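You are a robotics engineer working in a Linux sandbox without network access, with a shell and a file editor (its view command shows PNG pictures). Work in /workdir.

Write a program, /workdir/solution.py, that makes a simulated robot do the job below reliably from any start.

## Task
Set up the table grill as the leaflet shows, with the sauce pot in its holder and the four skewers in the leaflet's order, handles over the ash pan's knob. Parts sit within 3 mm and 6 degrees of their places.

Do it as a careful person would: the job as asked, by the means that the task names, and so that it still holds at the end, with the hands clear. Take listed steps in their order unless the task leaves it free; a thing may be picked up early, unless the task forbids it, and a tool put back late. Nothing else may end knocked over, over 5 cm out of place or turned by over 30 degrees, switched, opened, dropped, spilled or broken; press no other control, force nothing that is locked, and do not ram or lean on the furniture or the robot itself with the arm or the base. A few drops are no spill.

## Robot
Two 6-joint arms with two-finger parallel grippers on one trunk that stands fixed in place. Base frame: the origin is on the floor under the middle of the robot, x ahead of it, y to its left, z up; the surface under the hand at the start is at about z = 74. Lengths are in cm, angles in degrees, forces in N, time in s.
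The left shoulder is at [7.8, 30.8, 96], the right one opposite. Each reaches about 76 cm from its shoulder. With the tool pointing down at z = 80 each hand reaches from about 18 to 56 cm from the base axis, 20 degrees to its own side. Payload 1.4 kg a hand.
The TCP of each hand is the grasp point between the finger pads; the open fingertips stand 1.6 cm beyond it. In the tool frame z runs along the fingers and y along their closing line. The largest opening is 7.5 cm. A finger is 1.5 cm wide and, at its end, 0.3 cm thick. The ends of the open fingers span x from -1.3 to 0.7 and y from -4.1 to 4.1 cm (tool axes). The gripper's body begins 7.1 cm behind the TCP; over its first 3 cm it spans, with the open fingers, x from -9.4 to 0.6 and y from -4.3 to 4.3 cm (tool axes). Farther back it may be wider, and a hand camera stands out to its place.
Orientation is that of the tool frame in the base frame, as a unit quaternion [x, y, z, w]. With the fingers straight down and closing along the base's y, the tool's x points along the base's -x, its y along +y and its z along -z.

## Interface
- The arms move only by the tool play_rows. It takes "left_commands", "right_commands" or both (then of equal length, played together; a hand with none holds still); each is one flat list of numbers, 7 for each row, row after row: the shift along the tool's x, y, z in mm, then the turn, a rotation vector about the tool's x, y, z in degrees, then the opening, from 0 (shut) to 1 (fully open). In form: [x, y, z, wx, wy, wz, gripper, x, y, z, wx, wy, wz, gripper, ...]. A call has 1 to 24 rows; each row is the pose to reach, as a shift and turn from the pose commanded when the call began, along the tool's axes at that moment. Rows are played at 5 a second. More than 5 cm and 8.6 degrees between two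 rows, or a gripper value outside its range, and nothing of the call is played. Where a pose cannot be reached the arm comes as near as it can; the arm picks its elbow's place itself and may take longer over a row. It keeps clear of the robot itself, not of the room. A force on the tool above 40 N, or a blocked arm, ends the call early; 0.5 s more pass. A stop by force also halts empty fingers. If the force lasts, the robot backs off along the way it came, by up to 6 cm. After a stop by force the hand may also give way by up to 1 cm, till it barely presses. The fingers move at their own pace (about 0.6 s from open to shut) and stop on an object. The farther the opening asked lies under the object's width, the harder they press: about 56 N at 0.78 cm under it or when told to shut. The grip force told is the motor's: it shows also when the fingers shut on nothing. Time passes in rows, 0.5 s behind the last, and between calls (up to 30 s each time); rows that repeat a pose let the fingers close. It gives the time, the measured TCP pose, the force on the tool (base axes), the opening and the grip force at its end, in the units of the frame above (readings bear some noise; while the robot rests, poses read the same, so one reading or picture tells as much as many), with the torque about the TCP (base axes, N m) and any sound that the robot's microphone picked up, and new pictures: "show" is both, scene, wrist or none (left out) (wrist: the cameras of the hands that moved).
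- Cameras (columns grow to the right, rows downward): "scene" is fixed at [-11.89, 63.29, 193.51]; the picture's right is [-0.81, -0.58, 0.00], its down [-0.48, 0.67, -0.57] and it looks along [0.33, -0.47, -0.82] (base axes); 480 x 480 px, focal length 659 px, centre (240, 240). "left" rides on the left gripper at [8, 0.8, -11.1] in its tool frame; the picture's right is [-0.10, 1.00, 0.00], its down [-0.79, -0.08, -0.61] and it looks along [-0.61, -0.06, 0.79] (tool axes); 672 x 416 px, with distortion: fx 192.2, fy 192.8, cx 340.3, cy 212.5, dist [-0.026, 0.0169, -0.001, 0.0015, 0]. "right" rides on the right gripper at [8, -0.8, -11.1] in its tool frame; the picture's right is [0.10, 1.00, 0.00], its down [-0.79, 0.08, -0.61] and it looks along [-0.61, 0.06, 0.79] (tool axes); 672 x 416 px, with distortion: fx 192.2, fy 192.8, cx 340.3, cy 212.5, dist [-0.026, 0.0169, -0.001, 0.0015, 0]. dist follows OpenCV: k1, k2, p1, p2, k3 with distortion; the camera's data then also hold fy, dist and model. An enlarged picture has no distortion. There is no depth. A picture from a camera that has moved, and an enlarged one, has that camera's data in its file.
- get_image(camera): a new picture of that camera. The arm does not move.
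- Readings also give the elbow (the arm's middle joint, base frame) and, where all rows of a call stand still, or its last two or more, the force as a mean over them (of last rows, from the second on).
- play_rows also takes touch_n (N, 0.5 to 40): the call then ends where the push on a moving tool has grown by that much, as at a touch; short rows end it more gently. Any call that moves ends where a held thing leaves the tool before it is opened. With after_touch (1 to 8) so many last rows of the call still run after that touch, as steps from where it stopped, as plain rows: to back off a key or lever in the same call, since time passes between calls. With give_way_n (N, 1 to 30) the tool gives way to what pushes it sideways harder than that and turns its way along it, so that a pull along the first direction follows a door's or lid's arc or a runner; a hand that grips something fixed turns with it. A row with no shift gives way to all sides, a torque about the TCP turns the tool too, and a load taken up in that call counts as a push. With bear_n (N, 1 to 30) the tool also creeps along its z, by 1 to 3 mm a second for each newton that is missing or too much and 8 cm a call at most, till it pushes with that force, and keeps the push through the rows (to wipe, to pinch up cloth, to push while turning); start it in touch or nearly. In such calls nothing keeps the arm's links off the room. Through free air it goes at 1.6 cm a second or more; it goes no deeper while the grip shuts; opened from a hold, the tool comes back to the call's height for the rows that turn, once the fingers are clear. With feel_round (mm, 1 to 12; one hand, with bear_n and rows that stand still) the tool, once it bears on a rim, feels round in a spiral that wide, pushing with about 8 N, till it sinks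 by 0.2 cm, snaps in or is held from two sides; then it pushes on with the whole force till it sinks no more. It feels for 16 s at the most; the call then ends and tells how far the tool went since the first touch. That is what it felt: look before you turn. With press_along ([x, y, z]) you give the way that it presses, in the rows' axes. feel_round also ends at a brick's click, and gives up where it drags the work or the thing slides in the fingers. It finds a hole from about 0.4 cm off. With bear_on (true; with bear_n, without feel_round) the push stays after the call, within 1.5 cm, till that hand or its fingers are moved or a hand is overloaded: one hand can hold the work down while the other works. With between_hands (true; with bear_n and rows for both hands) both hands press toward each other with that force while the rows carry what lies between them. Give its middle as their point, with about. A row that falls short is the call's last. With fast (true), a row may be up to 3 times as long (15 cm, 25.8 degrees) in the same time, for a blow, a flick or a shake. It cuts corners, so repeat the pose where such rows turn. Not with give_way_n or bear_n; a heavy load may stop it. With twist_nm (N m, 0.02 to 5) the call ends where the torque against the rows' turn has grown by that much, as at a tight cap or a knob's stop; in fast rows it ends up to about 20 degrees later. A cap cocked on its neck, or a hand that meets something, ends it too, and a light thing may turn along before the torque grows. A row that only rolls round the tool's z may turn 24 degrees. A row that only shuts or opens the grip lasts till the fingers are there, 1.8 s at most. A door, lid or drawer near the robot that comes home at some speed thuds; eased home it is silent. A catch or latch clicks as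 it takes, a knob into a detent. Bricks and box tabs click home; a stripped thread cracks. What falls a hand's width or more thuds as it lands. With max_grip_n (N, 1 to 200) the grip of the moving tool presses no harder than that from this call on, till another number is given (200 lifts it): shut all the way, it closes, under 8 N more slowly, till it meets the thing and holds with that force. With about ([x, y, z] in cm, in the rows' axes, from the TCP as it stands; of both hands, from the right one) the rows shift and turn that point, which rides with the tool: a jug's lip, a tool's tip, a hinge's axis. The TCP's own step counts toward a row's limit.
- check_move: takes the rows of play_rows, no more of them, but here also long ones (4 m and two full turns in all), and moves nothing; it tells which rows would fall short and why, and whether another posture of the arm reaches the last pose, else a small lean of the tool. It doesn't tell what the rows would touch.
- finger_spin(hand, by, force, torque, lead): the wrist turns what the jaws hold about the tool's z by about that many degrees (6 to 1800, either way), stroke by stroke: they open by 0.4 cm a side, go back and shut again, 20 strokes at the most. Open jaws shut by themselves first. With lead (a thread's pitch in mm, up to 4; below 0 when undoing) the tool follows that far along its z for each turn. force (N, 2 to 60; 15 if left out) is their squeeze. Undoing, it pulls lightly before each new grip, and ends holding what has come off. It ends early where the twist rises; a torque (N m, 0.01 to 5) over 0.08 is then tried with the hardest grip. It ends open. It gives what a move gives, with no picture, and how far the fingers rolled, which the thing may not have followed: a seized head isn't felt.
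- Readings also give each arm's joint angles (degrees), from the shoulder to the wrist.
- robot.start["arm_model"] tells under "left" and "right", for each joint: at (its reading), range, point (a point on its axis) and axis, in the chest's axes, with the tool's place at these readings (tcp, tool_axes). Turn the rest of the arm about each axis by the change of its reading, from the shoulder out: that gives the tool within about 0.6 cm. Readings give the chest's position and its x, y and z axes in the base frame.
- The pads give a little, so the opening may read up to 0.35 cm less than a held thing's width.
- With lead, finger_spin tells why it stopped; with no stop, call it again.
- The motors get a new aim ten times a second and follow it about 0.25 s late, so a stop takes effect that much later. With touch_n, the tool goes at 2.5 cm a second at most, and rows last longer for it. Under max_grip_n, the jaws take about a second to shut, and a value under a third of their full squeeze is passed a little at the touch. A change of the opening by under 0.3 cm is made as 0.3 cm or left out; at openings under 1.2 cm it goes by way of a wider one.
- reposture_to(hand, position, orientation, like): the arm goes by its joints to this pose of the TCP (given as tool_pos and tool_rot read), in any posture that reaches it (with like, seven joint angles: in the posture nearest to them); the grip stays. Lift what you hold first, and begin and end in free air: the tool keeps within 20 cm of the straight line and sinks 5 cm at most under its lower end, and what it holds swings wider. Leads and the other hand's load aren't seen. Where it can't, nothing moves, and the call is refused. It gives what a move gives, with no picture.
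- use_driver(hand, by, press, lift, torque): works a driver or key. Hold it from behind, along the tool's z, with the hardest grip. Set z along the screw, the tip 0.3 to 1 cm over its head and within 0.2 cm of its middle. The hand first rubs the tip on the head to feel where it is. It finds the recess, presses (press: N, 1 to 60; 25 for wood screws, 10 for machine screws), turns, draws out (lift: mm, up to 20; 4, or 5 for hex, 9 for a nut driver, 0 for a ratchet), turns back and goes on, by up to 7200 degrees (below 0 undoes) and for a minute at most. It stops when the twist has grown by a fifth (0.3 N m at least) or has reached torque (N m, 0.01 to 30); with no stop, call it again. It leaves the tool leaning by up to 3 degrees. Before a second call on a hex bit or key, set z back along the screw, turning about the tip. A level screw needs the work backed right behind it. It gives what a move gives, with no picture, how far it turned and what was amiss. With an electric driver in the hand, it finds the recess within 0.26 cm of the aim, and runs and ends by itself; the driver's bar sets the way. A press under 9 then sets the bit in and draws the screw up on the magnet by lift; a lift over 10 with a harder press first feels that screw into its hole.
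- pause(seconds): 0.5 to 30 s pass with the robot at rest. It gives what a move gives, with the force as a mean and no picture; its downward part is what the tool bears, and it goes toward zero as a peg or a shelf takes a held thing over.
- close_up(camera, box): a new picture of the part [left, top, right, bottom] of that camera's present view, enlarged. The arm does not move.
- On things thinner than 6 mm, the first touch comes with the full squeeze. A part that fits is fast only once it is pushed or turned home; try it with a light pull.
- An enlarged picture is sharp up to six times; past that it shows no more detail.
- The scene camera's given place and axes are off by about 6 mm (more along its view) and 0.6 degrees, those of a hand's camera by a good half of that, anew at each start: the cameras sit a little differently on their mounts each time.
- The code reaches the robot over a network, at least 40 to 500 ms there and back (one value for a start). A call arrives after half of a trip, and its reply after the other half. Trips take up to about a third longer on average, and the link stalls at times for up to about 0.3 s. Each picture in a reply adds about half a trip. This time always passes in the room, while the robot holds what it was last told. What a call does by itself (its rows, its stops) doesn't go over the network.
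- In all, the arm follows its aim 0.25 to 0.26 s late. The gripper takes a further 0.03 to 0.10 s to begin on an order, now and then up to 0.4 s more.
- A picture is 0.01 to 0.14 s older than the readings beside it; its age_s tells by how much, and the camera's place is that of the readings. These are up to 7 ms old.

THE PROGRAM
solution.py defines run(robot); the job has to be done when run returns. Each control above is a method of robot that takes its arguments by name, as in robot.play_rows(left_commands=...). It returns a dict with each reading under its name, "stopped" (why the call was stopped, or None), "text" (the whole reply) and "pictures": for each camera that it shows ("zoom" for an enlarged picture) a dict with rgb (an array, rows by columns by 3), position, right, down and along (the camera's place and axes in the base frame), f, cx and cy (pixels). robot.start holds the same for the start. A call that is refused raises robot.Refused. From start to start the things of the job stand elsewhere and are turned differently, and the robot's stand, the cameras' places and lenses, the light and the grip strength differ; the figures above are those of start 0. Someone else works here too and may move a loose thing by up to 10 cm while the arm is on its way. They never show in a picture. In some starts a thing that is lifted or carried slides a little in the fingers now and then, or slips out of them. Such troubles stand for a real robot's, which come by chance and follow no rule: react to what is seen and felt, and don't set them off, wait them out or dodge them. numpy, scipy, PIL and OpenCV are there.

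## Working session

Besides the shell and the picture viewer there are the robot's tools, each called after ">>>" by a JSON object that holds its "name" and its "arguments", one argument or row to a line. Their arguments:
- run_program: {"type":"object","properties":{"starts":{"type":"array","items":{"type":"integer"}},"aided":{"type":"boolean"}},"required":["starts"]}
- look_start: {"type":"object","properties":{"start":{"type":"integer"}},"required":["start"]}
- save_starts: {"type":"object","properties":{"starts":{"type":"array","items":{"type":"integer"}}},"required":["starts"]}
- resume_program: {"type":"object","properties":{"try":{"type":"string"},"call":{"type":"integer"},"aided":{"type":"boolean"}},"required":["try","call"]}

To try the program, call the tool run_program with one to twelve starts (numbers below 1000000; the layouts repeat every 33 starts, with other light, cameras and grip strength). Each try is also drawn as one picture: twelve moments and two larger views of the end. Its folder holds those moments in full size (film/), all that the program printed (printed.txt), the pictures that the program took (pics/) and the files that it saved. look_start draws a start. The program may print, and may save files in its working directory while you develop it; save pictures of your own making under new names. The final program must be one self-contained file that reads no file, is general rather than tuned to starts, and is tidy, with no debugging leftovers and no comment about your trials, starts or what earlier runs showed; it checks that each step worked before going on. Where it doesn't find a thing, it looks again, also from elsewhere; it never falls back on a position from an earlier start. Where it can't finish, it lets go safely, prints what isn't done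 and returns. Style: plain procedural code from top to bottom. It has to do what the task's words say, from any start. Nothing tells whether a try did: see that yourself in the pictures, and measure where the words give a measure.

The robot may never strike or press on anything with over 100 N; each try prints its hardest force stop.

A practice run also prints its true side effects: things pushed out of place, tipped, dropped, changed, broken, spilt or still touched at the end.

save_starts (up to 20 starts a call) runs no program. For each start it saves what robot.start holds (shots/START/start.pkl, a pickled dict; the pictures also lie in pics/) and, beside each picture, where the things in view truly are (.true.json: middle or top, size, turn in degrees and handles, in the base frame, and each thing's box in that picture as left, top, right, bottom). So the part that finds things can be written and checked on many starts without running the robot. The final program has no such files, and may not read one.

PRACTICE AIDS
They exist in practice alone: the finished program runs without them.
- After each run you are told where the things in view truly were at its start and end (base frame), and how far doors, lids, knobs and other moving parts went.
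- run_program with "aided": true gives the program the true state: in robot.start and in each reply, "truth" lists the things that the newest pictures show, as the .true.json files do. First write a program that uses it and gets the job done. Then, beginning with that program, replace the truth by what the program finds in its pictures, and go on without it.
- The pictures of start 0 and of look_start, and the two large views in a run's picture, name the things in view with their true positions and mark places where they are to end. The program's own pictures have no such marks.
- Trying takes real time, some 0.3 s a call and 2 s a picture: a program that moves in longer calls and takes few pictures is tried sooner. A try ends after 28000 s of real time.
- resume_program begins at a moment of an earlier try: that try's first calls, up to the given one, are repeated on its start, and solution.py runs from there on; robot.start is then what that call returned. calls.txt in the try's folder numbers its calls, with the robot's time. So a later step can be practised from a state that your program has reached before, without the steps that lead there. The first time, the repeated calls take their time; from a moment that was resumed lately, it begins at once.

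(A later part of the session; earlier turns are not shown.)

```bash
cd /workdir; cat src/e_arm.py src/f_see.py
```

```text
# ---------------------------------------------------------------- the arm's kinematics

LOW = np.array([-90.0, -60, 27, -88, 2, -118])
HIGH = np.array([110.0, 118, 175, 88, 178, 118])
DOWN = spin(1, 180)


def arm_frames(hand, q):
    """The frames of the six joints and of the tool, for joint angles q."""
    s = SIDE[hand]
    steps = [shift(6, 30 * s, 96) @ spin(2, -s * q[0]), shift(2, 0, 0) @ spin(1, q[1]), shift(0, 0, 26.4) @ spin(1, q[2] - 90),
             shift(24.5, 0, 6) @ spin(1, q[3] - 90), shift(0, 0, -7.4) @ spin(0, s * (q[4] - 90)), spin(2, s * q[5]),
             shift(-4.4, 0, -16.63) @ DOWN]
    frames = [steps[0]]
    for step in steps[1:]:
        frames.append(frames[-1] @ step)
    return frames


def joints_for(hand, T):
    """Joint angles for one or many tool poses; the elbow comes out straight where the arm is too short."""
    s, fore = SIDE[hand], np.hypot(24.5, 6)
    R = T[..., :3, :3] @ DOWN[:3, :3]
    wrist = T[..., :3, 3] + R @ [4.4, 0, 16.63] - [6, 30 * s, 96]
    heading = np.arctan2(wrist[..., 1], wrist[..., 0])
    c, n = np.cos(heading)[..., None], np.sin(heading)[..., None]
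    ahead, aside = c * R[..., 0, :] + n * R[..., 1, :], c * R[..., 1, :] - n * R[..., 0, :]
    pitch = np.arctan2(ahead[..., 2], R[..., 2, 2])
    x, z = np.hypot(wrist[..., 0], wrist[..., 1]) - 2 + 7.4 * np.sin(pitch), wrist[..., 2] + 7.4 * np.cos(pitch)
    bend = (x * x + z * z - 26.4 ** 2 - fore ** 2) / (2 * 26.4 * fore)
    bend = np.arccos(np.clip(bend, -1, 0.997))
    shoulder = np.arctan2(x, z) - np.arctan2(fore * np.sin(bend), 26.4 + fore * np.cos(bend))
    elbow = bend + np.arctan2(6, 24.5)
    return np.degrees(np.stack([-s * heading, shoulder, elbow, pitch - shoulder - elbow + np.pi,
                                np.pi / 2 + s * np.arcsin(np.clip(-aside[..., 2], -1, 1)),
                                s * np.arctan2(aside[..., 0], aside[..., 1])], -1))


def joint_room(q):
    """Degrees left to the nearest joint limit; those of an elbow that is nearly straight count less."""
    return np.minimum((q - LOW) * [1, 1, 0.55, 1, 1, 1], HIGH - q).min(-1)


def tool_at(hand, q):
    return arm_frames(hand, q)[-1]


def aimed(hand, p, tilt=0.0, roll=0.0):
    """The tool at p, leaning away from its shoulder by tilt and rolled about its fingers."""
    heading = np.degrees(np.arctan2(p[1] - 30 * SIDE[hand], p[0] - 6))
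    return shift(*p) @ spin(2, heading) @ spin(1, -tilt) @ spin(2, roll) @ DOWN


# The tool truly lies off its readings. job.error[hand] holds what explains that: six joint offsets, a turn of the tool
# and a shift of the base; job.doubt[hand] is their covariance.

ERROR_AT_FIRST = np.array([1.0] * 6 + [2.5] * 3 + [0.3] * 3)
ERROR_PER_MOVE = np.array([0.15] * 6 + [0.15] * 3 + [0.12] * 3)


def read_joints(reply, hand):
    return np.delete(np.array(reply[hand + "_joint angles"], float), 2)


def read_pose(reply, hand):
    return tool_at(hand, read_joints(reply, hand))


def corrected(hand, error, q):
    return shift(*error[9:]) @ tool_at(hand, q + error[:6]) @ from_six([0, 0, 0, *error[6:9]])


def tool_pose(job, hand):
    return corrected(hand, job.error[hand], read_joints(job.reply, hand))


def joints_to(job, hand, T):
    """The joint readings at which the tool truly has these poses."""
    error = job.error[hand]
    return joints_for(hand, shift(*-error[9:]) @ T @ inv(from_six([0, 0, 0, *error[6:9]]))) - error[:6]


def learn_error(job, view):
    hand, q = view["hand"], view["joints"]
    moved = np.abs(q - job.last_seen_at.get(hand, q)).max()
    P = job.doubt[hand] + np.diag(ERROR_PER_MOVE ** 2) * (0.3 + min(moved / 20, 3))
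    for _ in range(2):
        now = corrected(hand, job.error[hand], q)
        J = np.array([to_six(inv(now) @ corrected(hand, job.error[hand] + 0.01 * d, q)) / 0.01 for d in np.eye(12)]).T
        gain = P @ J.T @ np.linalg.inv(J @ P @ J.T + np.eye(6) * 0.02 ** 2)
        job.error[hand] = job.error[hand] + gain @ to_six(inv(now) @ view["tool"])
    job.doubt[hand], job.last_seen_at[hand] = P - gain @ J @ P, q
# ---------------------------------------------------------------- what is known of the things, and how views improve it
#
# job.on[name] is what carries a thing: None for the table, another thing or a hand; job.place[name] is its pose on that.
# A view holds the pictures that a hand took from one pose, with the pose that the tool is thought to have had.

def where(job, name):
    carrier = job.on[name]
    if carrier is None:
        return job.place[name]
    return (tool_pose(job, carrier) if carrier in SIDE else where(job, carrier)) @ job.place[name]


def put(job, name, carrier, place):
    job.on[name], job.place[name] = carrier, place


def with_load(job, name):
    """A thing and all that it carries."""
    return [name] + [n for other in job.on if job.on[other] == name for n in with_load(job, other)]


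def resting(T):
    return flat(T[0, 3], T[1, 3], yaw_of(T))


def lose(job, name):
    """Note that a thing is no longer where it was thought to be; it is to be sought round that place."""
    put(job, name, None, resting(where(job, name)))
    job.lost.update(with_load(job, name))
    job.unsure.add(name)


def blockers_of(job, view, leave=()):
    return [(view["cover"], view["tool"])] + [(SHAPES[n], where(job, n)) for n in job.place if n not in leave and n not in job.lost]


def slack_of(job, name, doubt=1.0):
    """How far a thing may lie from where it is thought to be: along, then about, its own axes or those of its hand."""
    if job.on[name] in SIDE:
        return np.array([0.15, 0.03, 0.15, 0.3, 1.0, 0.3]) * max(doubt, 0.5)
    if name == "ash pan" and job.on[name]:
        return np.array([0.1, 0.4 if name in job.unsure else 0.05, 0.01, 0.02, 0.02, 0.5])
    if name in job.unsure and (job.on[name] or name in FOODS):
        return np.array([0.4, 0.4, 0.3, 2, 2, 2])
    if job.on[name] == "grill":
        return np.array([0.02, 0.02, 0.02, 0.1, 0.1, 0.1])
    doubt = 1.0 if name in job.unsure else doubt
    if name in FOODS:
        return np.array((0.3, 0.5, 0.05, 0.3, 0.2, 2) if job.on[name] else (0.5, 0.5, 0.2, 2, 2, 3)) * doubt
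    if name in RAILS:
        return np.array([0.15, 0.15, 0.03, 0.3, 0.05, 0.7]) * doubt
    return np.array([0.5, 0.5, 0.02, 0.05, 0.05, 0.05 if name == "pot" else 2]) * doubt


def match(job, views, names, spreads, start=None, slack=None):
    """Fit the views' tools and the named things to the pictures; start and slack give other first guesses and ties."""
    poses = {name: where(job, name) for name in job.place}
    poses.update({k: view["tool"] for k, view in enumerate(views)})
    hands = {view["hand"]: k for k, view in enumerate(views)}
    poses.update({name: poses[hands[hand]] @ job.place[name] for name, hand in job.on.items() if hand in hands})
    ties = [(None, k, view["guess"], view["slack"]) for k, view in enumerate(views)]
    for name, carrier in job.on.items():
        sigma = (slack or {}).get(name, slack_of(job, name))
        if carrier in hands:
            ties.append((name, hands[carrier], inv(job.place[name]), sigma))
        else:
            ties.append((None, name, poses[name], sigma) if carrier in SIDE else (carrier, name, job.place[name], sigma))
    sightings = [(picture, k, name, SHAPES[name], [(view["cover"], k)] + [(SHAPES[n], n) for n in job.place if n != name and n not in job.lost])
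                 for k, view in enumerate(views) for picture in view["pictures"] for name in names]
    return fit({**poses, **(start or {})}, ties, sightings, spreads)


def adopt(job, views, poses, names):
    hands = {view["hand"]: k for k, view in enumerate(views)}
    for k, view in enumerate(views):
        view["tool"] = poses[k]
    for name in names:
        carrier = hands.get(job.on[name], job.on[name])
        if carrier not in SIDE:
            job.place[name] = poses[name] if carrier is None else inv(poses[carrier]) @ poses[name]


def specks_of(name, count, halo=0):
    """Points spread through the coloured parts of a thing, others on the wood around it, and their colours' numbers."""
    rng, shape = np.random.default_rng(0), SHAPES[name]
    handles = [("handle", rod(x, 3.3, 0.79, -14.5, -7.53, 1)) for x in SLOTS * 6] if name == "skewer rest" and halo else []
    parts = [(list(COLOURS).index(colour), solid.reshape(-1, 3)) for colour, solid in shape["parts"] + handles if colour in COLOURS]
    parts = parts or [(list(COLOURS).index("brown"), solid.reshape(-1, 3)) for _, solid in shape["parts"]]
    areas = np.array([np.prod(np.sort(np.ptp(corners, axis=0))[1:]) for _, corners in parts])
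    chosen = [parts[k] for k in np.searchsorted(np.cumsum(areas), (np.arange(count) + 0.5) / count * areas.sum())]
    points = [rng.dirichlet(np.full(len(corners), 1.5 / len(corners))) @ corners for _, corners in chosen]
    for angle in np.arange(halo) * 2 * np.pi / max(halo, 1):
        way = np.array([np.cos(angle), np.sin(angle), 0])
        points.append(shape["middle"] * [1, 1, 0] + way / np.abs(way / (np.ptp(shape["corners"], axis=0) / 2 + 3)).max())
    return np.array(points), np.array([colour for colour, _ in chosen] + [len(COLOURS) - 1] * halo)


def colour_share(job, views, name, T):
    """How much of the thing's visible surface has the right colour, for the worst of its main colours."""
    if name in RAILS:
        return 0.5
    points, colours = specks_of(name, 150)
    points, total, count = carry(T, points), np.zeros(len(COLOURS)), np.full(len(COLOURS), 2.0)
    for view in views:
        camera = view["tool"] @ view["pictures"][0]["mount"]
        clear = ~hidden(camera[:3, 3], points, blockers_of(job, view, [name]))
        seen = carry(inv(camera), points)
        for picture in view["pictures"]:
            shown = clear & in_frame(picture, seen)
            scores = colour_scores(picture, colour_maps(picture, job.wood[view["hand"]]), seen[shown], colours[shown])
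            total += np.bincount(colours[shown], scores, len(COLOURS))
            count += np.bincount(colours[shown], None, len(COLOURS))
    return (total / count)[np.bincount(colours, None, len(COLOURS)) > 36].min()


def in_camera(camera, poses, points, directions=False):
    V = (inv(camera) @ poses).astype(np.float32)
    return points.astype(np.float32) @ V[:, :3, :3].transpose(0, 2, 1) + (0 if directions else V[:, None, :3, 3])


def flats(xs, ys, yaws, z=TABLE):
    """All poses with these places and turns."""
    x, y, yaw = (a.ravel() for a in np.meshgrid(xs, ys, np.radians(yaws), indexing="ij"))
    T = np.tile(shift(0, 0, z), (len(x), 1, 1))
    T[:, 0, 0], T[:, 0, 1], T[:, 1, 0], T[:, 1, 1], T[:, 0, 3], T[:, 1, 3] = np.cos(yaw), -np.sin(yaw), np.sin(yaw), np.cos(yaw), x, y
    return T


def best_apart(poses, scores, count, distance, angle):
    """The numbers of the best poses, leaving out those that are close to a better one."""
    chosen, scores = [], scores.copy()
    for _ in range(min(count, len(poses))):
        chosen.append(scores.argmax())
        T = poses[chosen[-1]]
        alike = np.einsum("nij,ij->n", poses[:, :3, :3], T[:3, :3]) > 1 + 2 * np.cos(np.radians(angle))
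        scores[alike & (np.linalg.norm(poses[:, :3, 3] - T[:3, 3], axis=1) < distance)] = -np.inf
    return chosen


def colour_votes(job, views, name, poses, count, halo=0):
    """For each pose of a thing, how well the pictures' colours agree where nothing known is in the way."""
    points, colours = specks_of(name, count, halo)
    votes = np.zeros(len(poses))
    for view in views:
        for picture in view["pictures"]:
            camera = view["tool"] @ picture["mount"]
            maps = colour_maps(picture, job.wood[view["hand"]])
            if ("open", name) not in picture:
                u, v = np.meshgrid(np.linspace(0, picture["size"][0], 84), np.linspace(0, picture["size"][1], 52))
                rays = np.c_[(np.c_[u.ravel(), v.ravel()] - picture["centre"]) / picture["f"], np.ones(u.size)] @ camera[:3, :3].T
                far = (camera[2, 3] - TABLE - 5) / np.maximum(-rays[:, 2], 0.2)
                shut = hidden(camera[:3, 3], camera[:3, 3] + rays * far[:, None], blockers_of(job, view, with_load(job, name)))
                picture["open", name] = np.pad(cv2.resize(1 - shut.reshape(u.shape).astype(np.float32), np.array(maps.shape[:0:-1]) - 2), 1)
            maps = (maps - 0.2) * picture["open", name]
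            for i in range(0, len(poses), 20000):
                votes[i:i + 20000] += colour_scores(picture, maps, in_camera(camera, poses[i:i + 20000], points), colours).mean(1)
    return votes


def edge_votes(job, views, name, poses, level):
    """For poses of a thing that lie close together, how well its edges meet those of the pictures."""
    shape, votes = SHAPES[name], np.zeros(len(poses))
    for view in views:
        camera = view["tool"] @ view["pictures"][0]["mount"]
        blockers = blockers_of(job, view, [name])
        shown = [edges_in_view(picture, camera, shape, poses[len(poses) // 2], blockers) for picture in view["pictures"]]
        stride = 1 + sum(map(len, shown)) // 150
        for picture, index in zip(view["pictures"], shown):
            index = index[::stride]
            seen, runs = in_camera(camera, poses, shape["points"][index]), in_camera(camera, poses, shape["runs"][index], True)
            votes += (edge_scores(picture, level, seen, runs) - 0.08) @ shape["lengths"][index] * stride / shape["outline"]
    return votes


def nudged(T, reach, turn, count=7):
    """Poses round T that are shifted along the table and turned about the upright."""
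    steps = np.linspace(-1, 1, count)
    return shift(*T[:3, 3]) @ flats(steps * reach, steps * reach, steps * turn, 0) @ pose(T[:3, :3])


def candidates(job, views, name, seeds, depths=(0,)):
    """The likeliest poses of a thing near the seeds; depths are shifts along the line of sight to try as well."""
    others = relief(standing(job, [name, *job.lost]))
    seeds = seeds[np.mean(under(others, in_camera(np.eye(4), seeds, specks_of(name, 16)[0])) > TABLE + 0.1, 1) < 0.15]
    votes = colour_votes(job, views, name, seeds, 16, 8)
    seeds = seeds[np.argsort(-votes)[:4000]]
    eye = (views[0]["tool"] @ views[0]["pictures"][0]["mount"])[:3, 3]
    found = []
    for seed in seeds[best_apart(seeds, colour_votes(job, views, name, seeds, 100, 40), 12, 3.0, 25)]:
        tried = []
        for depth in depths:
            T = shift(*unit(seed[:3, 3] - eye) * depth) @ seed
            for reach, turn, level in ((2.4, 12, 2), (0.8, 4, 1)):
                poses = nudged(T, reach, turn)
                votes = 2 * edge_votes(job, views, name, poses, level) + colour_votes(job, views, name, poses, 60)
                T = poses[votes.argmax()]
            tried.append((votes.max(), T, pose(T[:3, :3], [*T[:2, 3], seed[2, 3]])))
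        found.append(max(tried, key=lambda trial: trial[0]))
    votes, poses, resting = map(np.array, zip(*found))
    return [(poses[k], resting[k]) for k in best_apart(poses, votes, 3, 1.0, 8)]


def locate(job, views, name, guesses, carrier=None):
    """The guess that fits best, as its mark and the fitted poses; None if the pictures bear out none of them.

    Each guess is a pose that the pictures suggest and the nearest pose in which the thing could rest.
    """
    best, known = None, (dict(job.on), dict(job.place))
    for T, resting in guesses:
        put(job, name, carrier, resting if carrier is None else inv(where(job, carrier)) @ resting)
        start = {n: T @ inv(resting) @ where(job, n) for n in with_load(job, name)}
        poses, shares = match(job, views, [name], (0.8, 0.8, 0.6, 0.5, 0.4, 0.3, 0.2, 0.2), start)
        share, length = shares.get(name, (0, 0))
        colour = colour_share(job, [{**view, "tool": poses[k]} for k, view in enumerate(views)], name, poses[name])
        TRACE('  locate', name, 'share %.2f colour %.2f length %d' % (share, colour, length), poses[name][:3, 3], '%.0f' % yaw_of(poses[name]))
        mark = share + 0.5 * colour + 0.15 * np.log(share * length / SHAPES[name]["outline"] / 10 + 1e-6)
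        if share > 0.5 and colour > 0.25 and length > 100 and (best is None or mark > best[0]):
            best = mark, poses
    job.on, job.place = known
    return best


def steadied(views):
    return [{**view, "guess": view["tool"], "slack": (0.2, 0.2, 0.2, 0.5, 0.5, 0.5)} for view in views]


def table_seeds(name, near=None):
    """Poses in which a thing may stand or lie on the table, anywhere or near a known place."""
    xs, ys = np.arange(20, 90, 1.5), np.arange(-84, 50, 1.5)
    if near is not None:
        xs, ys = xs[np.abs(xs - near[0, 3]) < 16], ys[np.abs(ys - near[1, 3]) < 16]
    if name == "leaflet":
        return flats(np.arange(54, 100, 2.0), np.arange(-70, 40, 2.0), np.arange(-135, -44, 9))
    yaws = [0] if name == "pot" else np.arange(0, 180 if name in ("grate", "rail stand") else 360, 15)
    return flats(xs, ys, yaws, TABLE + (1.4 if name in FOODS else 0))


def anchor(job, views):
    """Correct the hands' first views by the grill; it tells how each camera stands to the table and to the other one."""
    found = []
    for view in views:
        guesses = candidates(job, [view], "grill", table_seeds("grill"), (-6, -3, 0, 3, 6))
        guesses += [(T @ spin(2, 180), resting @ spin(2, 180)) for T, resting in guesses[:1]]
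        found.append((locate(job, [view], "grill", guesses) or (0, None), view))
    (_, best), _ = max(found, key=lambda pair: pair[0][0])
    good = []
    for (mark, poses), view in found:
        if mark > 0.8:
            same = min((best["grill"] @ spin(2, a) for a in (0, 180)), key=lambda T: gap(T, poses["grill"])[1])
            if np.all(np.array(gap(same, poses["grill"])) < (12, 15)):
                put(job, "grill", None, best["grill"])
                view["tool"] = same @ inv(poses["grill"]) @ poses[0]
                good.append(view)
    return good


def improve(job, views, spreads=(0.5, 0.4, 0.3, 0.2)):
    names = [name for name in job.place if name not in job.lost]
    adopt(job, views, match(job, views, names, spreads)[0], names)


def seats_on(job, name, base):
    """The free poses in which the grill, the rail stand or the skewer rest can bear a part."""
    tipped = ((0, 0), (1.8, 0), (3.6, 0), (4.6, 14), (6.2, 12.5), (7.8, 10))
    seats = {("ash pan", "grill"): [shift(0, -6.5, 1.4) @ spin(0, tilt) @ shift(0, -out, 0) for out, tilt in tipped],
             ("grate", "grill"): [shift(0, 0, 4.58) @ spin(2, a) for a in (0, 180)],
             ("pot", "grill"): [shift(16, 0, 5.0) @ spin(2, a) for a in range(0, 360, 30)],
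             ("rail", "grill"): [shift(0, y, 7.0) @ spin(2, a) for y in (-5, 5) for a in (0, 180)],
             ("rail", "rail stand"): [shift(0, y, 0.4) @ spin(2, a) for y in (-2.2, 2.2) for a in (0, 180)],
             ("skewer", "grill"): [shift(x, 0, 11.66) for x in SLOTS],
             ("skewer", "skewer rest"): [spin(2, a) @ shift(x, 0, 3.3) for x in SLOTS for a in (0, 180)]}
    kind, alike = ("rail", RAILS) if name in RAILS else ("skewer", FOODS) if name in FOODS else (name, ())
    taken = [job.place[n][:3, 3] for n in alike if n != name and job.on.get(n) == base]
    return [T for T in seats.get((kind, base), []) if all(np.linalg.norm(T[:3, 3] - p) > 2 for p in taken)]


def enter(job, views, name, near=None):
    """Search the views for a thing, first in the seats that it may have, and enter it among the known things."""
    base, found = None, None
    for base in ["rail stand", "skewer rest"] + ["grill"] * (name in job.handled):
        if base in job.place and seats_on(job, name, base):
            seats = where(job, base) @ np.array(seats_on(job, name, base))
            seats = seats[::2] if name in RAILS else seats[np.argsort(-colour_votes(job, views, name, seats, 100))[:6 if name == "ash pan" else 2]]
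            found = locate(job, steadied(views), name, zip(seats, seats), base)
            if found is not None:
                break
    if found is None and name not in RAILS:
        base, found = None, locate(job, steadied(views), name, candidates(job, views, name, table_seeds(name, near)))
    if found is not None:
        put(job, name, base, found[1][name] if base is None else inv(found[1][base]) @ found[1][name])
        job.lost.discard(name)
        improve(job, views)
    return found is not None


def learn_wood(job, view):
    """The table's colour as this hand's camera shows it."""
    points, found = flats(np.arange(34, 64, 1.0), np.arange(-60, 20, 1.0), [0])[:, :3, 3], []
    for picture in view["pictures"]:
        seen = carry(inv(view["tool"] @ picture["mount"]), points)
        pixels = project(picture, seen[in_frame(picture, seen)])
        found += list(tints(sample(picture["tones"][0], pixels[None]))[0]) if len(pixels) else []
    found = np.array(found)
    middle = np.median(found, 0)
    for width in (2.0, 1.5, 1.0, 1.0):
        middle = np.median(found[np.all(np.abs(found - middle) < width * np.array([0.3, 0.05, 0.05]), 1)], 0)
    job.wood[view["hand"]] = middle
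```

```bash
cd /workdir; cat src/g_plan.py src/h_move.py
```

```text
# ---------------------------------------------------------------- the relief of the table, and grasps

CELL, CORNER, CELLS = 0.4, np.array([0.0, -104.0]), (280, 470)
PLATFORM = box(0, 16, -48, 48, TABLE, 85)


def relief(placed, margin=0.0):
    """The height of these (name, pose) pairs over each cell of the table, widened by a margin."""
    heights = np.full(CELLS, TABLE, np.float32)
    solids = [carry(T, solid.reshape(-1, 3)) for name, T in placed for solid in SHAPES[name]["bulk"]] + [PLATFORM.reshape(-1, 3)]
    for corners in sorted(solids, key=lambda corners: corners[:, 2].max()):
        outline = cv2.convexHull(np.rint((corners[:, :2] - CORNER)[:, ::-1] / CELL * 16).astype(np.int32))
        cv2.fillConvexPoly(heights, outline, float(corners[:, 2].max()), shift=4)
    size = 2 * int(round(margin / CELL)) + 1
    return cv2.dilate(heights, cv2.getStructuringElement(cv2.MORPH_ELLIPSE, (size, size)))


def under(grid, points):
    cells = np.clip((points[..., :2] - CORNER.astype(np.float32)) / CELL + 0.5, 0, np.array(CELLS, np.float32) - 1).astype(int)
    return grid[cells[..., 0], cells[..., 1]]


def spread_out(poses, points):
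    """The points as each of many poses carries them."""
    return in_camera(np.eye(4), poses, points)


def standing(job, leave=()):
    """The (name, pose) pairs of all things that no hand holds."""
    gone = [n for name in job.on if name in leave or job.on[name] in SIDE for n in with_load(job, name)]
    return [(name, where(job, name)) for name in job.place if name not in gone]


def wire(solids, step):
    """Points along the edges of solids."""
    points = []
    for low, high in solids:
        for a, b in [*zip(low, high), *zip(low, np.roll(low, 1, 0)), *zip(high, np.roll(high, 1, 0))]:
            points += list(np.linspace(a, b, int(np.linalg.norm(b - a) / step) + 2))
    points = np.array(points)
    return points[np.unique(np.rint(points / (0.6 * step)), axis=0, return_index=True)[1]]


BODY = wire(hand_solids(7.5)[-2:-1] + CAMERA_SOLIDS + [rod(-4.4, 0, 3.2, -14, -9.3, sides=8)], 2.0)
SKIN = {name: wire(shape["bulk"], 2.0) for name, shape in SHAPES.items()}


def finger_points(opening):
    solids = np.array(finger_solids(opening))
    return np.vstack([solids[[0, 6], 0].reshape(-1, 3), solids[:, 1].reshape(-1, 3), solids[[4, 5, 10, 11]].mean(1).reshape(-1, 3)])


def pinch(point, heading, tilt, lean=0.0):
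    """A tool whose fingers close across the heading and lean toward it by tilt."""
    return shift(*point) @ spin(2, heading) @ spin(0, lean) @ spin(1, -tilt) @ DOWN


def grasps_for(name):
    """Each grasp is the tool's pose on the thing, the thing's width there, the openings before and after it, and a cost."""
    tilts = (-12, 0, 12, 24, 35, 44)
    if name == "ash pan":
        grasps = [(pinch((0, -1.5, 2.5), h, t), 3.6, 5.4, abs(t) / 25) for h in (0, 180) for t in tilts[:-1]]
        grasps += [(pinch((0, -1.9, 1.9), -90, t), 2.58, 4.4, 4 + t / 25) for t in (0, 12, 24)]
    elif name == "grate":
        grasps = [(pinch((0, 0, 2.4), h, t), 0.72, 2.8, abs(t) / 25) for h in (0, 180) for t in tilts]
        grasps += [(pinch((0, 0, 2.4), h, t), 3.8, 5.6, 0.4 + abs(t) / 15) for h in (-90, 90) for t in tilts]
    elif name in RAILS:
        grasps = [(pinch((x, 0, 5.0), h, t), 0.3, 2.2, abs(x) / 4 + abs(t) / 30) for x in (-4.8, 0, 4.8) for h in (0, 180) for t in tilts]
    elif name == "pot":
        grasps = [(pinch((0, 0, 3.4), h, t), 4.9, 6.8, t / 30) for h in range(0, 360, 30) for t in (0, 15, 30, 42)]
    elif name == "grill":
        spots = [((x, y, 7.9), h, abs(x) / 12) for x in (-6, 0, 6) for y in (-6.31, 6.31) for h in (0, 180)]
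        spots += [((x, 0, 7.9), h, 1.0) for x in (-10.81, 10.81) for h in (-90, 90)]
        grasps = [(pinch(p, h, t), 0.37, 2.8, cost + t / 30) for p, h, cost in spots for t in (0, 18, 36)]
    else:
        grasps = [(pinch((0, y, 0.5), h, t, lean), 1.58, 3.1, (-9.4 - y) / 4 + abs(t) / 35 + abs(lean) / 25 + (h < 0) / 3)
                  for y in (-9.4, -12.4) for h in (-90, 90) for t in tilts for lean in (-20, 0, 20)]
    slack = 1.2 if name == "ash pan" else 3.6 if name in RAILS else 2.6
    return [{"number": k, "pose": T, "width": width, "opening": opening, "release": min(width + slack, 7.5), "cost": cost}
            for k, (T, width, opening, cost) in enumerate(grasps)]


GRASPS = {name: grasps_for(name) for name in ("grill", "ash pan", "grate", "pot", *RAILS, *FOODS)}


EXTREMES = np.array([(x, y * s, z) for x, y, z in ((0.6, 4.1, 1.6), (-1.3, 4.1, 1.6), (1, 5.4, -4.5), (-5.4, 5.4, -4.5), (-10, 6.4, -6.9), (10.3, 2, -11), (10.3, 2, -13.5))
                     for s in (-1, 1)])


def reach_cost(job, hand, tools, rise=7.0, spare=0.0):
    """The cost of holding the tool in each of these poses and a little above it; infinite out of reach or at the robot's body."""
    room = np.minimum(joint_room(joints_to(job, hand, tools)), joint_room(joints_to(job, hand, shift(0, 0, rise) @ tools)) + 2) - spare
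    x, y, z = np.moveaxis(spread_out(tools, EXTREMES), 2, 0)
    body = np.minimum(np.maximum(x - 16.6, z - 85.6), np.hypot(x - 6, np.abs(y) - 30) - 7.5).min(1)
    return np.where((room > 5) & (body > 1.3), (np.maximum(15 - room, 0) / 7) ** 2 + np.maximum(3 - body, 0), np.inf)


def crowding(grids, tools, opening):
    """The cost of what stands close to the open hand in these poses; infinite where the hand would touch it."""
    fingers, body = spread_out(tools, finger_points(opening)), spread_out(tools, BODY)
    tight, wide = ((under(grids[k], fingers) > fingers[..., 2] + 0.15).any(1) | (under(grids[k + 1], body) > body[..., 2] - 0.6 - k).any(1)
                   for k in (0, 1))
    return np.where(tight, np.inf, wide * 1.5)


def surroundings(placed):
    return [relief(placed, margin) for margin in (0.0, 0.8, 1.6)]


def grasp_costs(job, name, poses, grids=None, opening="opening"):
    """The cost of each hand's each grasp on a thing in each of these poses, among what the grids hold."""
    costs = np.zeros((2, len(GRASPS[name]), len(poses)))
    for k, grasp in enumerate(GRASPS[name]):
        held = job.on[name] in SIDE and job.grasp[job.on[name]]["number"] == k
        tools = poses @ (inv(job.place[name]) if held else grasp["pose"])
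        costs[:, k] = [reach_cost(job, hand, tools, spare=3 * (opening == "release" and not held)) + grasp["cost"] / 2 for hand in SIDE]
        some = np.isfinite(costs[:, k]).any(0)
        if grids is not None and some.any():
            costs[:, k, some] += crowding(grids, tools[some], grasp[opening])
    return costs


# ---------------------------------------------------------------- where the parts belong, and how they get there

PAN_STOP, PAN_START = 3.7, 13.4


def seats_for(job, name):
    """The poses on the grill in which a part is in its place."""
    if name in FOODS:
        return [shift(SLOTS[job.order.index(name)], 0, 11.66)]
    return seats_on(job, name, "grill")[:1 if name == "ash pan" else None]


def seat_costs(job, name, grills, seat, grids=None):
    """The cost of each hand's each grasp for bringing a part to a seat, for each of these poses of the grill."""
    if name != "ash pan":
        return grasp_costs(job, name, grills @ seat, grids, "release")
    return np.maximum(*(grasp_costs(job, name, grills @ shift(0, -out, 0.3) @ seat, grids, "release") for out in (PAN_STOP, PAN_START)))


def lifting_costs(job, name, leave=()):
    """The cost of each hand's each grasp on a thing as it stands; of a held thing, only the present grasp is to be had."""
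    hand = job.on[name]
    if hand not in SIDE:
        return grasp_costs(job, name, where(job, name)[None], surroundings(standing(job, [name, *leave])))[..., 0] + job.setbacks[name]
    costs = np.full(job.setbacks[name].shape, np.inf)
    costs[list(SIDE).index(hand), job.grasp[hand]["number"]] = 0
    return costs


def seating_costs(job, name, grill):
    """The costs for each hand, grasp and seat, with the grill in this pose."""
    load = with_load(job, "grill")
    grids = surroundings([(n, grill @ inv(where(job, "grill")) @ T if n in load else T) for n, T in standing(job, [name])])
    return np.concatenate([seat_costs(job, name, grill[None], seat, grids) for seat in seats_for(job, name)], 2) + job.setbacks[name][..., None]


def cheapest(costs):
    """The least cost, and the hand, the grasp's number and any further index that go with it."""
    side, *rest = np.unravel_index(costs.argmin(), costs.shape)
    return costs.min(), list(SIDE)[side], *rest


def filled(x0, x1, y0, y1, step=2.0):
    return flats(np.linspace(x0, x1, int((x1 - x0) / step) + 2), np.linspace(y0, y1, int((y1 - y0) / step) + 2), [0], 0)[:, :3, 3]


def footprint(name):
    low, high = SHAPES[name]["corners"].min(0), SHAPES[name]["corners"].max(0)
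    if name == "ash pan":
        return np.vstack([filled(-8, 8, -0.3, 12), filled(-1.3, 1.3, -3.1, 0)])
    return SKIN[name] if name == "pot" else filled(low[0], high[0], low[1], high[1])


def distances(taken):
    """For each cell the distance to the nearest cell that is taken."""
    return np.minimum(cv2.distanceTransform((~taken).astype(np.uint8), cv2.DIST_L2, 5) * CELL, 50)


def parking(job, name, seating, way=None):
    """The best way to set a thing down elsewhere on the table, clear of the grill's way, so that it can go to its seat from there."""
    x0, x1, y0, y1 = job.table
    here, others = where(job, name), standing(job, [name])
    spots = flats(np.arange(x0, min(x1, 66), 1.5), np.arange(y0, y1, 1.5), yaw_of(here) + np.arange(0, 360, 20),
                  TABLE + (1.4 if name in FOODS else 0))
    spots = spots[np.linalg.norm(spots[:, :2, 3] - here[:2, 3], axis=1) < 45]
    taken = relief(others) > TABLE + 0.1
    points = spread_out(spots, footprint(name))
    room = under(distances(taken if way is None else taken | swept(way)), points).min(1)
    overhang = np.maximum([x0, y0] - points[..., :2], points[..., :2] - [x1, y1]).max((1, 2)).clip(0)
    extra = np.maximum(3.5 - room, 0) / 2 + overhang / 2 + np.linalg.norm(spots[:, :2, 3] - here[:2, 3], axis=1) / 25
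    index = np.flatnonzero((overhang <= (3 if name in ("ash pan", "grate") else 0)) & (room > 1.2))
    index = index[np.argsort(extra[index])[:1500]]
    if not len(index):
        return np.inf, None, None, None
    there = grasp_costs(job, name, spots[index], surroundings(others))
    later = there if way is None else grasp_costs(job, name, spots[index], surroundings(standing(job, [name, "grill"]) + built_up(name, way[-1])))
    onward = (later + seating.min(2)[..., None]).min((0, 1))
    cost, hand, grasp, spot = cheapest(lifting_costs(job, name)[..., None] + there + onward + extra[index])
    return cost, hand, GRASPS[name][grasp], spots[index[spot]]


# ---------------------------------------------------------------- where the grill has to stand, and its way there

PARTS = ("ash pan", "grate", *RAILS, "pot", *FOODS)
GRILL_LOW = np.vstack([filled(-11, 11, -6.5, 6.5), [(x, y, 0) for x in (-12.6, 12.6) for y in (-5.6, 5.6)]])
GRILL_HIGH = np.vstack([rod(16, 0, 2.8, 0, 0, sides=10)[0], [(13, 0, 0), (16, 0, 0)]])
LANE = np.vstack([filled(-8.5, 8.5, -21, -6.5), filled(-4, 4, -25, -21)])
SECOND_GRASP = 5.0


def built_up(name, grill):
    """The grill in this pose with the tall parts that it bears when the named one is due, as (name, pose) pairs."""
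    tall = [(RAILS[0], shift(0, -5, 7)), (RAILS[1], shift(0, 5, 7)), ("pot", shift(16, 0, 5))]
    return [("grill", grill)] + [(part, grill @ T) for part, T in tall if PARTS.index(part) < PARTS.index(name) and name not in RAILS]


def working_costs(job, grills):
    """How hard each part is to bring in for each of these poses of the grill: from where it is, and once it is set down anew."""
    work, middle, live = {}, flat(85, 0, 0), np.ones(len(grills), bool)
    for name in PARTS:
        if job.on[name] == "grill" or not live.any():
            continue
        grids, costs = surroundings(built_up(name, middle)), []
        free = lifting_costs(job, name, ["grill"])
        lifting = np.repeat(free[..., None], live.sum(), 2)
        if job.on[name] not in SIDE:
            beside = middle @ np.linalg.inv(grills[live]) @ where(job, name)
            near = np.linalg.norm(beside[:, :2, 3] - middle[:2, 3], axis=1) < 36
            for k in np.flatnonzero(np.isfinite(free).any(0) & near.any()):
                lifting[:, k, near] += crowding(grids, beside[near] @ GRASPS[name][k]["pose"], GRASPS[name][k]["opening"])
        again = np.inf if name in RAILS else SECOND_GRASP + 3 * (name in FOODS) + (lifting.min((0, 1)) if np.isfinite(free).any() else 0)
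        for seat in seats_for(job, name)[:1 if name == "pot" else None]:
            held = middle @ (shift(0, -PAN_STOP, 0.3) if name == "ash pan" else np.eye(4)) @ seat
            tight = np.array([crowding(grids, (held @ grasp["pose"])[None], grasp["release"]) for grasp in GRASPS[name]])
            seating = seat_costs(job, name, grills[live], seat) + tight
            anew = 1.5 * seating.min((0, 1))
            pairs = (lifting.min(1) + seating.min(1)).min(0) if name == "pot" else (lifting + seating).min((0, 1))
            costs.append((np.minimum(pairs, anew + again), anew))
        work[name] = np.full((2, len(grills)), np.inf)
        work[name][:, live] = np.reshape(costs, (-1, 2, 2, live.sum())).min(1).mean(0) if name in RAILS else np.min(costs, 0)
        live &= np.isfinite(work[name][int(job.on[name] is None)])
    return work


def grill_ways(job, loose):
    """Some cheap ways for the grill for each choice of loose things to clear away, as (cost, those things, its poses)."""
    here, (x0, x1, _, _) = where(job, "grill"), job.table
    axes = [here[k, 3] + 2.0 * np.arange(min((low - here[k, 3]) // 2, 0), max((high - here[k, 3]) // 2, 0) + 1)
            for k, low, high in ((0, 34, 60), (1, -36, 14))] + [yaw_of(here) + np.arange(0, 360, 10.0)]
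    grills = flats(*axes)
    number = np.arange(len(grills)).reshape([len(axis) for axis in axes])
    start = number[np.abs(axes[0] - here[0, 3]).argmin(), np.abs(axes[1] - here[1, 3]).argmin(), 0]
    low, high, lane = (spread_out(grills, points) for points in (GRILL_LOW, GRILL_HIGH, LANE))
    rooms, lanes = {}, {}
    for name in ["fixed"] + loose:
        heights = relief(standing(job, loose + ["grill"]) if name == "fixed" else [(name, where(job, name))])
        clear = distances(heights > TABLE + 0.1)
        room = np.minimum(under(clear, low).min(1), under(distances(heights > TABLE + 3.5), high).min(1))
        if name == "fixed":
            room = np.minimum(room, np.minimum(low[..., 0].min(1) - x0 + 2.5, x1 + 6 - low[..., 0].max(1)))
        rooms[name] = np.where(room >= min(1.6, max(room[start] - 0.3, 0.1)), room, 0)
        lanes[name] = (under(clear, lane).min(1) > 1.2) | (name == "ash pan") | (job.on["ash pan"] == "grill")
    ends = np.zeros(number.shape, bool)
    ends[np.unravel_index(start, number.shape)[0] % 2::2, np.unravel_index(start, number.shape)[1] % 2::2, ::2] = True
    ends = ends.ravel() & (rooms["fixed"] > 0) & lanes["fixed"]
    costs = working_costs(job, grills[ends])
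    steps = []
    for i, j, k in itertools.product((-1, 0, 1), repeat=3):
        a = number[max(-i, 0):len(axes[0]) - max(i, 0), max(-j, 0):len(axes[1]) - max(j, 0)]
        b = np.roll(number, (-i, -j, -k), (0, 1, 2))[max(-i, 0):len(axes[0]) - max(i, 0), max(-j, 0):len(axes[1]) - max(j, 0)]
        steps.append(np.c_[a.ravel(), b.ravel(), np.full(a.size, 0.2 * np.sqrt(i * i + j * j + k * k) + 1e-6)])
    steps = np.vstack(steps)
    a, b = steps[:, 0].astype(int), steps[:, 1].astype(int)
    ways = []
    for cleared in (c for count in range(len(loose) + 1) for c in itertools.combinations(loose, count)):
        kept = [name for name in rooms if name not in cleared]
        room, work = np.min([rooms[name] for name in kept], 0), np.full(len(grills), np.inf)
        work[ends] = sum(cost[int(name in cleared)] for name, cost in costs.items())
        tight, free = np.maximum(4 - room, 0), room[b] > 0
        graph = csr_matrix((steps[free, 2] * (1 + tight[b[free]]), (a[free], b[free])), (len(grills),) * 2)
        length, before = dijkstra(graph, indices=start, return_predecessors=True)
        cost = np.where(np.all([lanes[name] for name in kept], 0), work + length + (length > 0) * (5 + 4 * job.chores + tight), np.inf)
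        cost += sum((3 if name == "pot" else 6) + 6 * job.chores for name in cleared)
        for end in set(best_apart(grills, -cost, 6, 5, 25)) & set(np.flatnonzero(np.isfinite(cost))):
            way = [end]
            while way[-1] != start:
                way.append(before[way[-1]])
            ways.append((cost[end], cleared, grills[way[::-1]]))
    return sorted(ways, key=lambda way: way[0])


def swept(way):
    """The cells that the grill passes over on its way, with the lane that the ash pan needs at its end."""
    taken = np.zeros(CELLS, np.uint8)
    for points in [*spread_out(way, GRILL_LOW), *spread_out(way, GRILL_HIGH), carry(way[-1], LANE)]:
        cv2.fillConvexPoly(taken, cv2.convexHull(np.rint((points[:, :2] - CORNER)[:, ::-1] / CELL).astype(np.int32)), 1)
    return distances(taken > 0) < 1.2


def route(job, name):
    """The cheapest way for a part to its seat, as its cost, the hand, the grasp, and the seat or else a spot to grasp it anew."""
    seating = seating_costs(job, name, where(job, "grill"))
    cost, hand, k, seat = cheapest(lifting_costs(job, name)[..., None] + seating)
    if cost > SECOND_GRASP and name not in RAILS:
        detour, other, grasp, spot = parking(job, name, seating)
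        if detour + SECOND_GRASP < cost:
            return detour + SECOND_GRASP, other, grasp, None, spot
    return cost, hand, GRASPS[name][k], seats_for(job, name)[seat], None


def grill_plan(job):
    """The grill's way and the moves that clear it, each as (name, hand, grasp, spot); None if there is none."""
    loose = [name for name in PARTS if job.on[name] is None and name not in job.lost and np.isfinite(lifting_costs(job, name).min())]
    least, best, known = np.inf, None, job.place
    for total, cleared, way in grill_ways(job, loose)[:30]:
        job.place, moves = dict(known), []
        for name in sorted(cleared, key=lambda name: SHAPES[name]["radius"]):
            if total < least:
                grids = surroundings(built_up(name, way[-1]))
                seating = np.concatenate([seat_costs(job, name, way[-1:], seat, grids) for seat in seats_for(job, name)], 2)
                cost, hand, grasp, job.place[name] = parking(job, name, np.minimum(seating, 3 * SECOND_GRASP), way)
                moves.append((name, hand, grasp, job.place[name]))
                total += cost / 2
        job.place["grill"] = way[-1]
        if total < least and job.on["ash pan"] != "grill":
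            total += min(route(job, "ash pan")[0], 60) / 2
        if total < least:
            least, best = total, (way, moves)
    job.place = known
    return best
# ---------------------------------------------------------------- moving the arms
#
# job.aim[hand] is the pose last commanded. The joints stick within a band round their command; rocking the command across
# that band, by FRICTION degrees either way, makes them follow its middle.

FRICTION = np.array([0.45, 1.2, -1.0, -0.85, 0.62, 0.6])


def held_by(job, hand):
    return next((name for name in job.on if job.on[name] == hand), None)


def play(job, hand, aims, **options):
    """Command these poses, one row each; a call that is stopped raises RuntimeError."""
    for first in range(0, len(aims), 24):
        batch = aims[first:first + 24]
        rows = [np.r_[to_six(inv(job.aim[hand]) @ T) * [10, 10, 10, 1, 1, 1], job.opening[hand] / 7.5] for T in batch]
        job.reply = job.robot.play_rows(**{hand + "_commands": np.ravel(rows).tolist()}, **options)
        job.aim[hand] = read_pose(job.reply, hand) if "out of reach" in job.reply["text"] else batch[-1]
        if job.reply["stopped"]:
            job.aim[hand], load = read_pose(job.reply, hand), held_by(job, hand)
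            if load and "left the tool" in job.reply["stopped"]:
                lose(job, load)
            raise RuntimeError(f"the {hand} arm was stopped: {job.reply['stopped']}")


def aim_for(job, hand, T):
    """The command that brings the tool truly to this pose, or near it within the joints' limits."""
    return tool_at(hand, np.clip(joints_to(job, hand, T), LOW + 2, HIGH - 2))


def between(A, B, pace, turn):
    distance, angle = gap(A, B)
    count = int(max(distance / pace, angle / turn)) + 1
    return [blend(A, B, (k + 1) / count) for k in range(count)]


def rocked(hand, aims, sizes):
    signs = np.where(np.arange(len(aims)) % 4 < 2, 1.0, -1.0)
    band = FRICTION * [1, max(np.hypot(aims[-1][0, 3] - 6, aims[-1][1, 3] - 30 * SIDE[hand]) / 44, 1), 1, 1, 1, 1]
    return [tool_at(hand, joints_for(hand, T) + sign * size * band) for T, sign, size in zip(aims, signs, sizes)] + aims[-1:]


def settle(job, hand):
    """Bring a hand in free air to rest in the middle of its joints' bands."""
    play(job, hand, rocked(hand, [job.aim[hand]] * 14, np.linspace(1.7, 0.9, 14)))
    job.aim[hand] = read_pose(job.reply, hand)


def glide_to_aim(job, hand, aim, pace=0.3):
    path = between(job.aim[hand], aim, pace, 3 * pace)
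    play(job, hand, rocked(hand, path + [aim] * 12, np.r_[np.full(len(path), 1.25), np.linspace(1.5, 0.9, 12)]))


def glide(job, hand, T, pace=0.3):
    """Move the tool slowly and exactly along a straight line to a true pose."""
    glide_to_aim(job, hand, aim_for(job, hand, T), pace)


def miss(job, hand, T):
    """How far the ends of the load, or the fingertips, are from where this pose of the tool has them: sideways and in height."""
    load, points = held_by(job, hand), np.array([(1.0, 1, 0), (1, -1, 0), (-1, 1, 0), (-1, -1, 0)]) * 3
    if load:
        points = carry(job.place[load], SHAPES[load]["middle"] + points * np.ptp(SHAPES[load]["corners"], axis=0) / 7)
    off = carry(tool_pose(job, hand), points) - carry(T, points)
    return np.array([np.linalg.norm(off[:, :2], axis=1).max(), np.abs(off[:, 2]).max()])


def reach(job, hand, T, within, tries=4):
    """Glide to a true pose and take up what the joints lag behind, unless something holds the hand back."""
    for turn in range(tries):
        glide(job, hand, T, 0.5 if gap(tool_pose(job, hand), T)[0] > 3 else 0.3)
        lag = gap(job.aim[hand], read_pose(job.reply, hand))[0]
        TRACE('  reach', miss(job, hand, T), read_pose(job.reply, hand)[:3, 3] - job.aim[hand][:3, 3])
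        if np.all(miss(job, hand, T) < within) or lag > 0.9:
            break
        job.aim[hand] = blend(job.aim[hand], read_pose(job.reply, hand), 0.7 if turn == 0 else 0.5)


def set_fingers(job, hand, opening, force=60):
    job.opening[hand] = opening
    play(job, hand, [job.aim[hand]] * 3, max_grip_n=force)
    return job.reply[hand + "_opening"]


def headroom(job, hand, tools, margin):
    """For each pose of the tool, how high the hand and its load are over what stands within a margin of them."""
    load = held_by(job, hand)
    points = spread_out(tools, np.vstack([BODY, finger_points(7.5)] + ([carry(job.place[load], SKIN[load])] if load else [])))
    return (points[..., 2] - under(relief(standing(job), margin), points)).min(1)


def travel(job, hand, T):
    """Take the hand and what it holds to a true pose, over everything that stands in the way."""
    a, b = joints_to(job, hand, tool_pose(job, hand)), joints_to(job, hand, T)
    path = np.array([corrected(hand, job.error[hand], q) for q in np.linspace(a, b, int(np.abs(b - a).max() / 2.5) + 2)])
    lifts = np.maximum(4.5 - headroom(job, hand, path, 2.4), 0)
    lifts = np.minimum(np.maximum.accumulate(lifts), np.maximum.accumulate(lifts[::-1])[::-1])
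    steps = np.abs(np.arange(len(path))[:, None] - np.arange(len(path)))
    lifts = np.maximum((lifts - np.maximum(steps - 3, 0)).max(1), 0)
    aims = [job.aim[hand]]
    for k, P in enumerate([shift(0, 0, lift) @ P for lift, P in zip(lifts, path)] + [T]):
        aims += between(aims[-1], aim_for(job, hand, P), 2.0 if k in (0, len(path)) else 3.0, 6.0)
        aims += aims[-1:] * 2 * (k in (0, len(path) - 1))
    job.travelled.add(hand)
    play(job, hand, aims[1:])


WORKSPACE = wire([box(-12, 18, -14, 7, 2, 15)], 7)
OPEN_HAND = hull(hand_solids(7.5, 0.5))


def overlooks(job, hand, T):
    """Whether the empty hand in this pose is out of the way and its camera has the whole grill in plain view."""
    if "grill" not in job.place or held_by(job, hand) or T[1, 3] * SIDE[hand] < 41 or T[2, 3] < 97:
        return False
    camera, points = T @ job.mount[hand], carry(where(job, "grill"), WORKSPACE)
    return np.mean(in_frame(job.lens[hand], carry(inv(camera), points), 25) & ~hidden(camera[:3, 3], points, [(OPEN_HAND, T)])) > 0.9


def stand_by(job, hand):
    """Take a hand out of the other's way, if it can be to where it overlooks the grill."""
    if overlooks(job, hand, tool_pose(job, hand)):
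        return
    side, best = SIDE[hand], aimed(hand, (22, 50 * SIDE[hand], 100))
    tools = np.array([shift(x, 46 * side, z) @ spin(2, -side * heading) @ spin(0, -side * lean) @ spin(1, -tilt) @ DOWN
                      for x in (24, 30, 36) for z in (102, 107) for heading in (-20, 0, 20, 40) for lean in (0, 15) for tilt in (10, 25, 40)])
    costs = reach_cost(job, hand, tools, 0) - (tools @ job.mount[hand])[:, 2, 3] / 5 + np.where(headroom(job, hand, tools, 4) > 5, 0, np.inf)
    for k in np.argsort(costs)[:np.isfinite(costs).sum()]:
        if overlooks(job, hand, tools[k] @ spin(1, -3)) and overlooks(job, hand, tools[k] @ spin(1, 3)):
            best = tools[k]
            break
    if np.any(np.array(gap(tool_pose(job, hand), best)) > (5, 10)):
        travel(job, hand, best)


def go(job, hand, T):
    stand_by(job, OTHER[hand])
    travel(job, hand, T)
    settle(job, hand)
```

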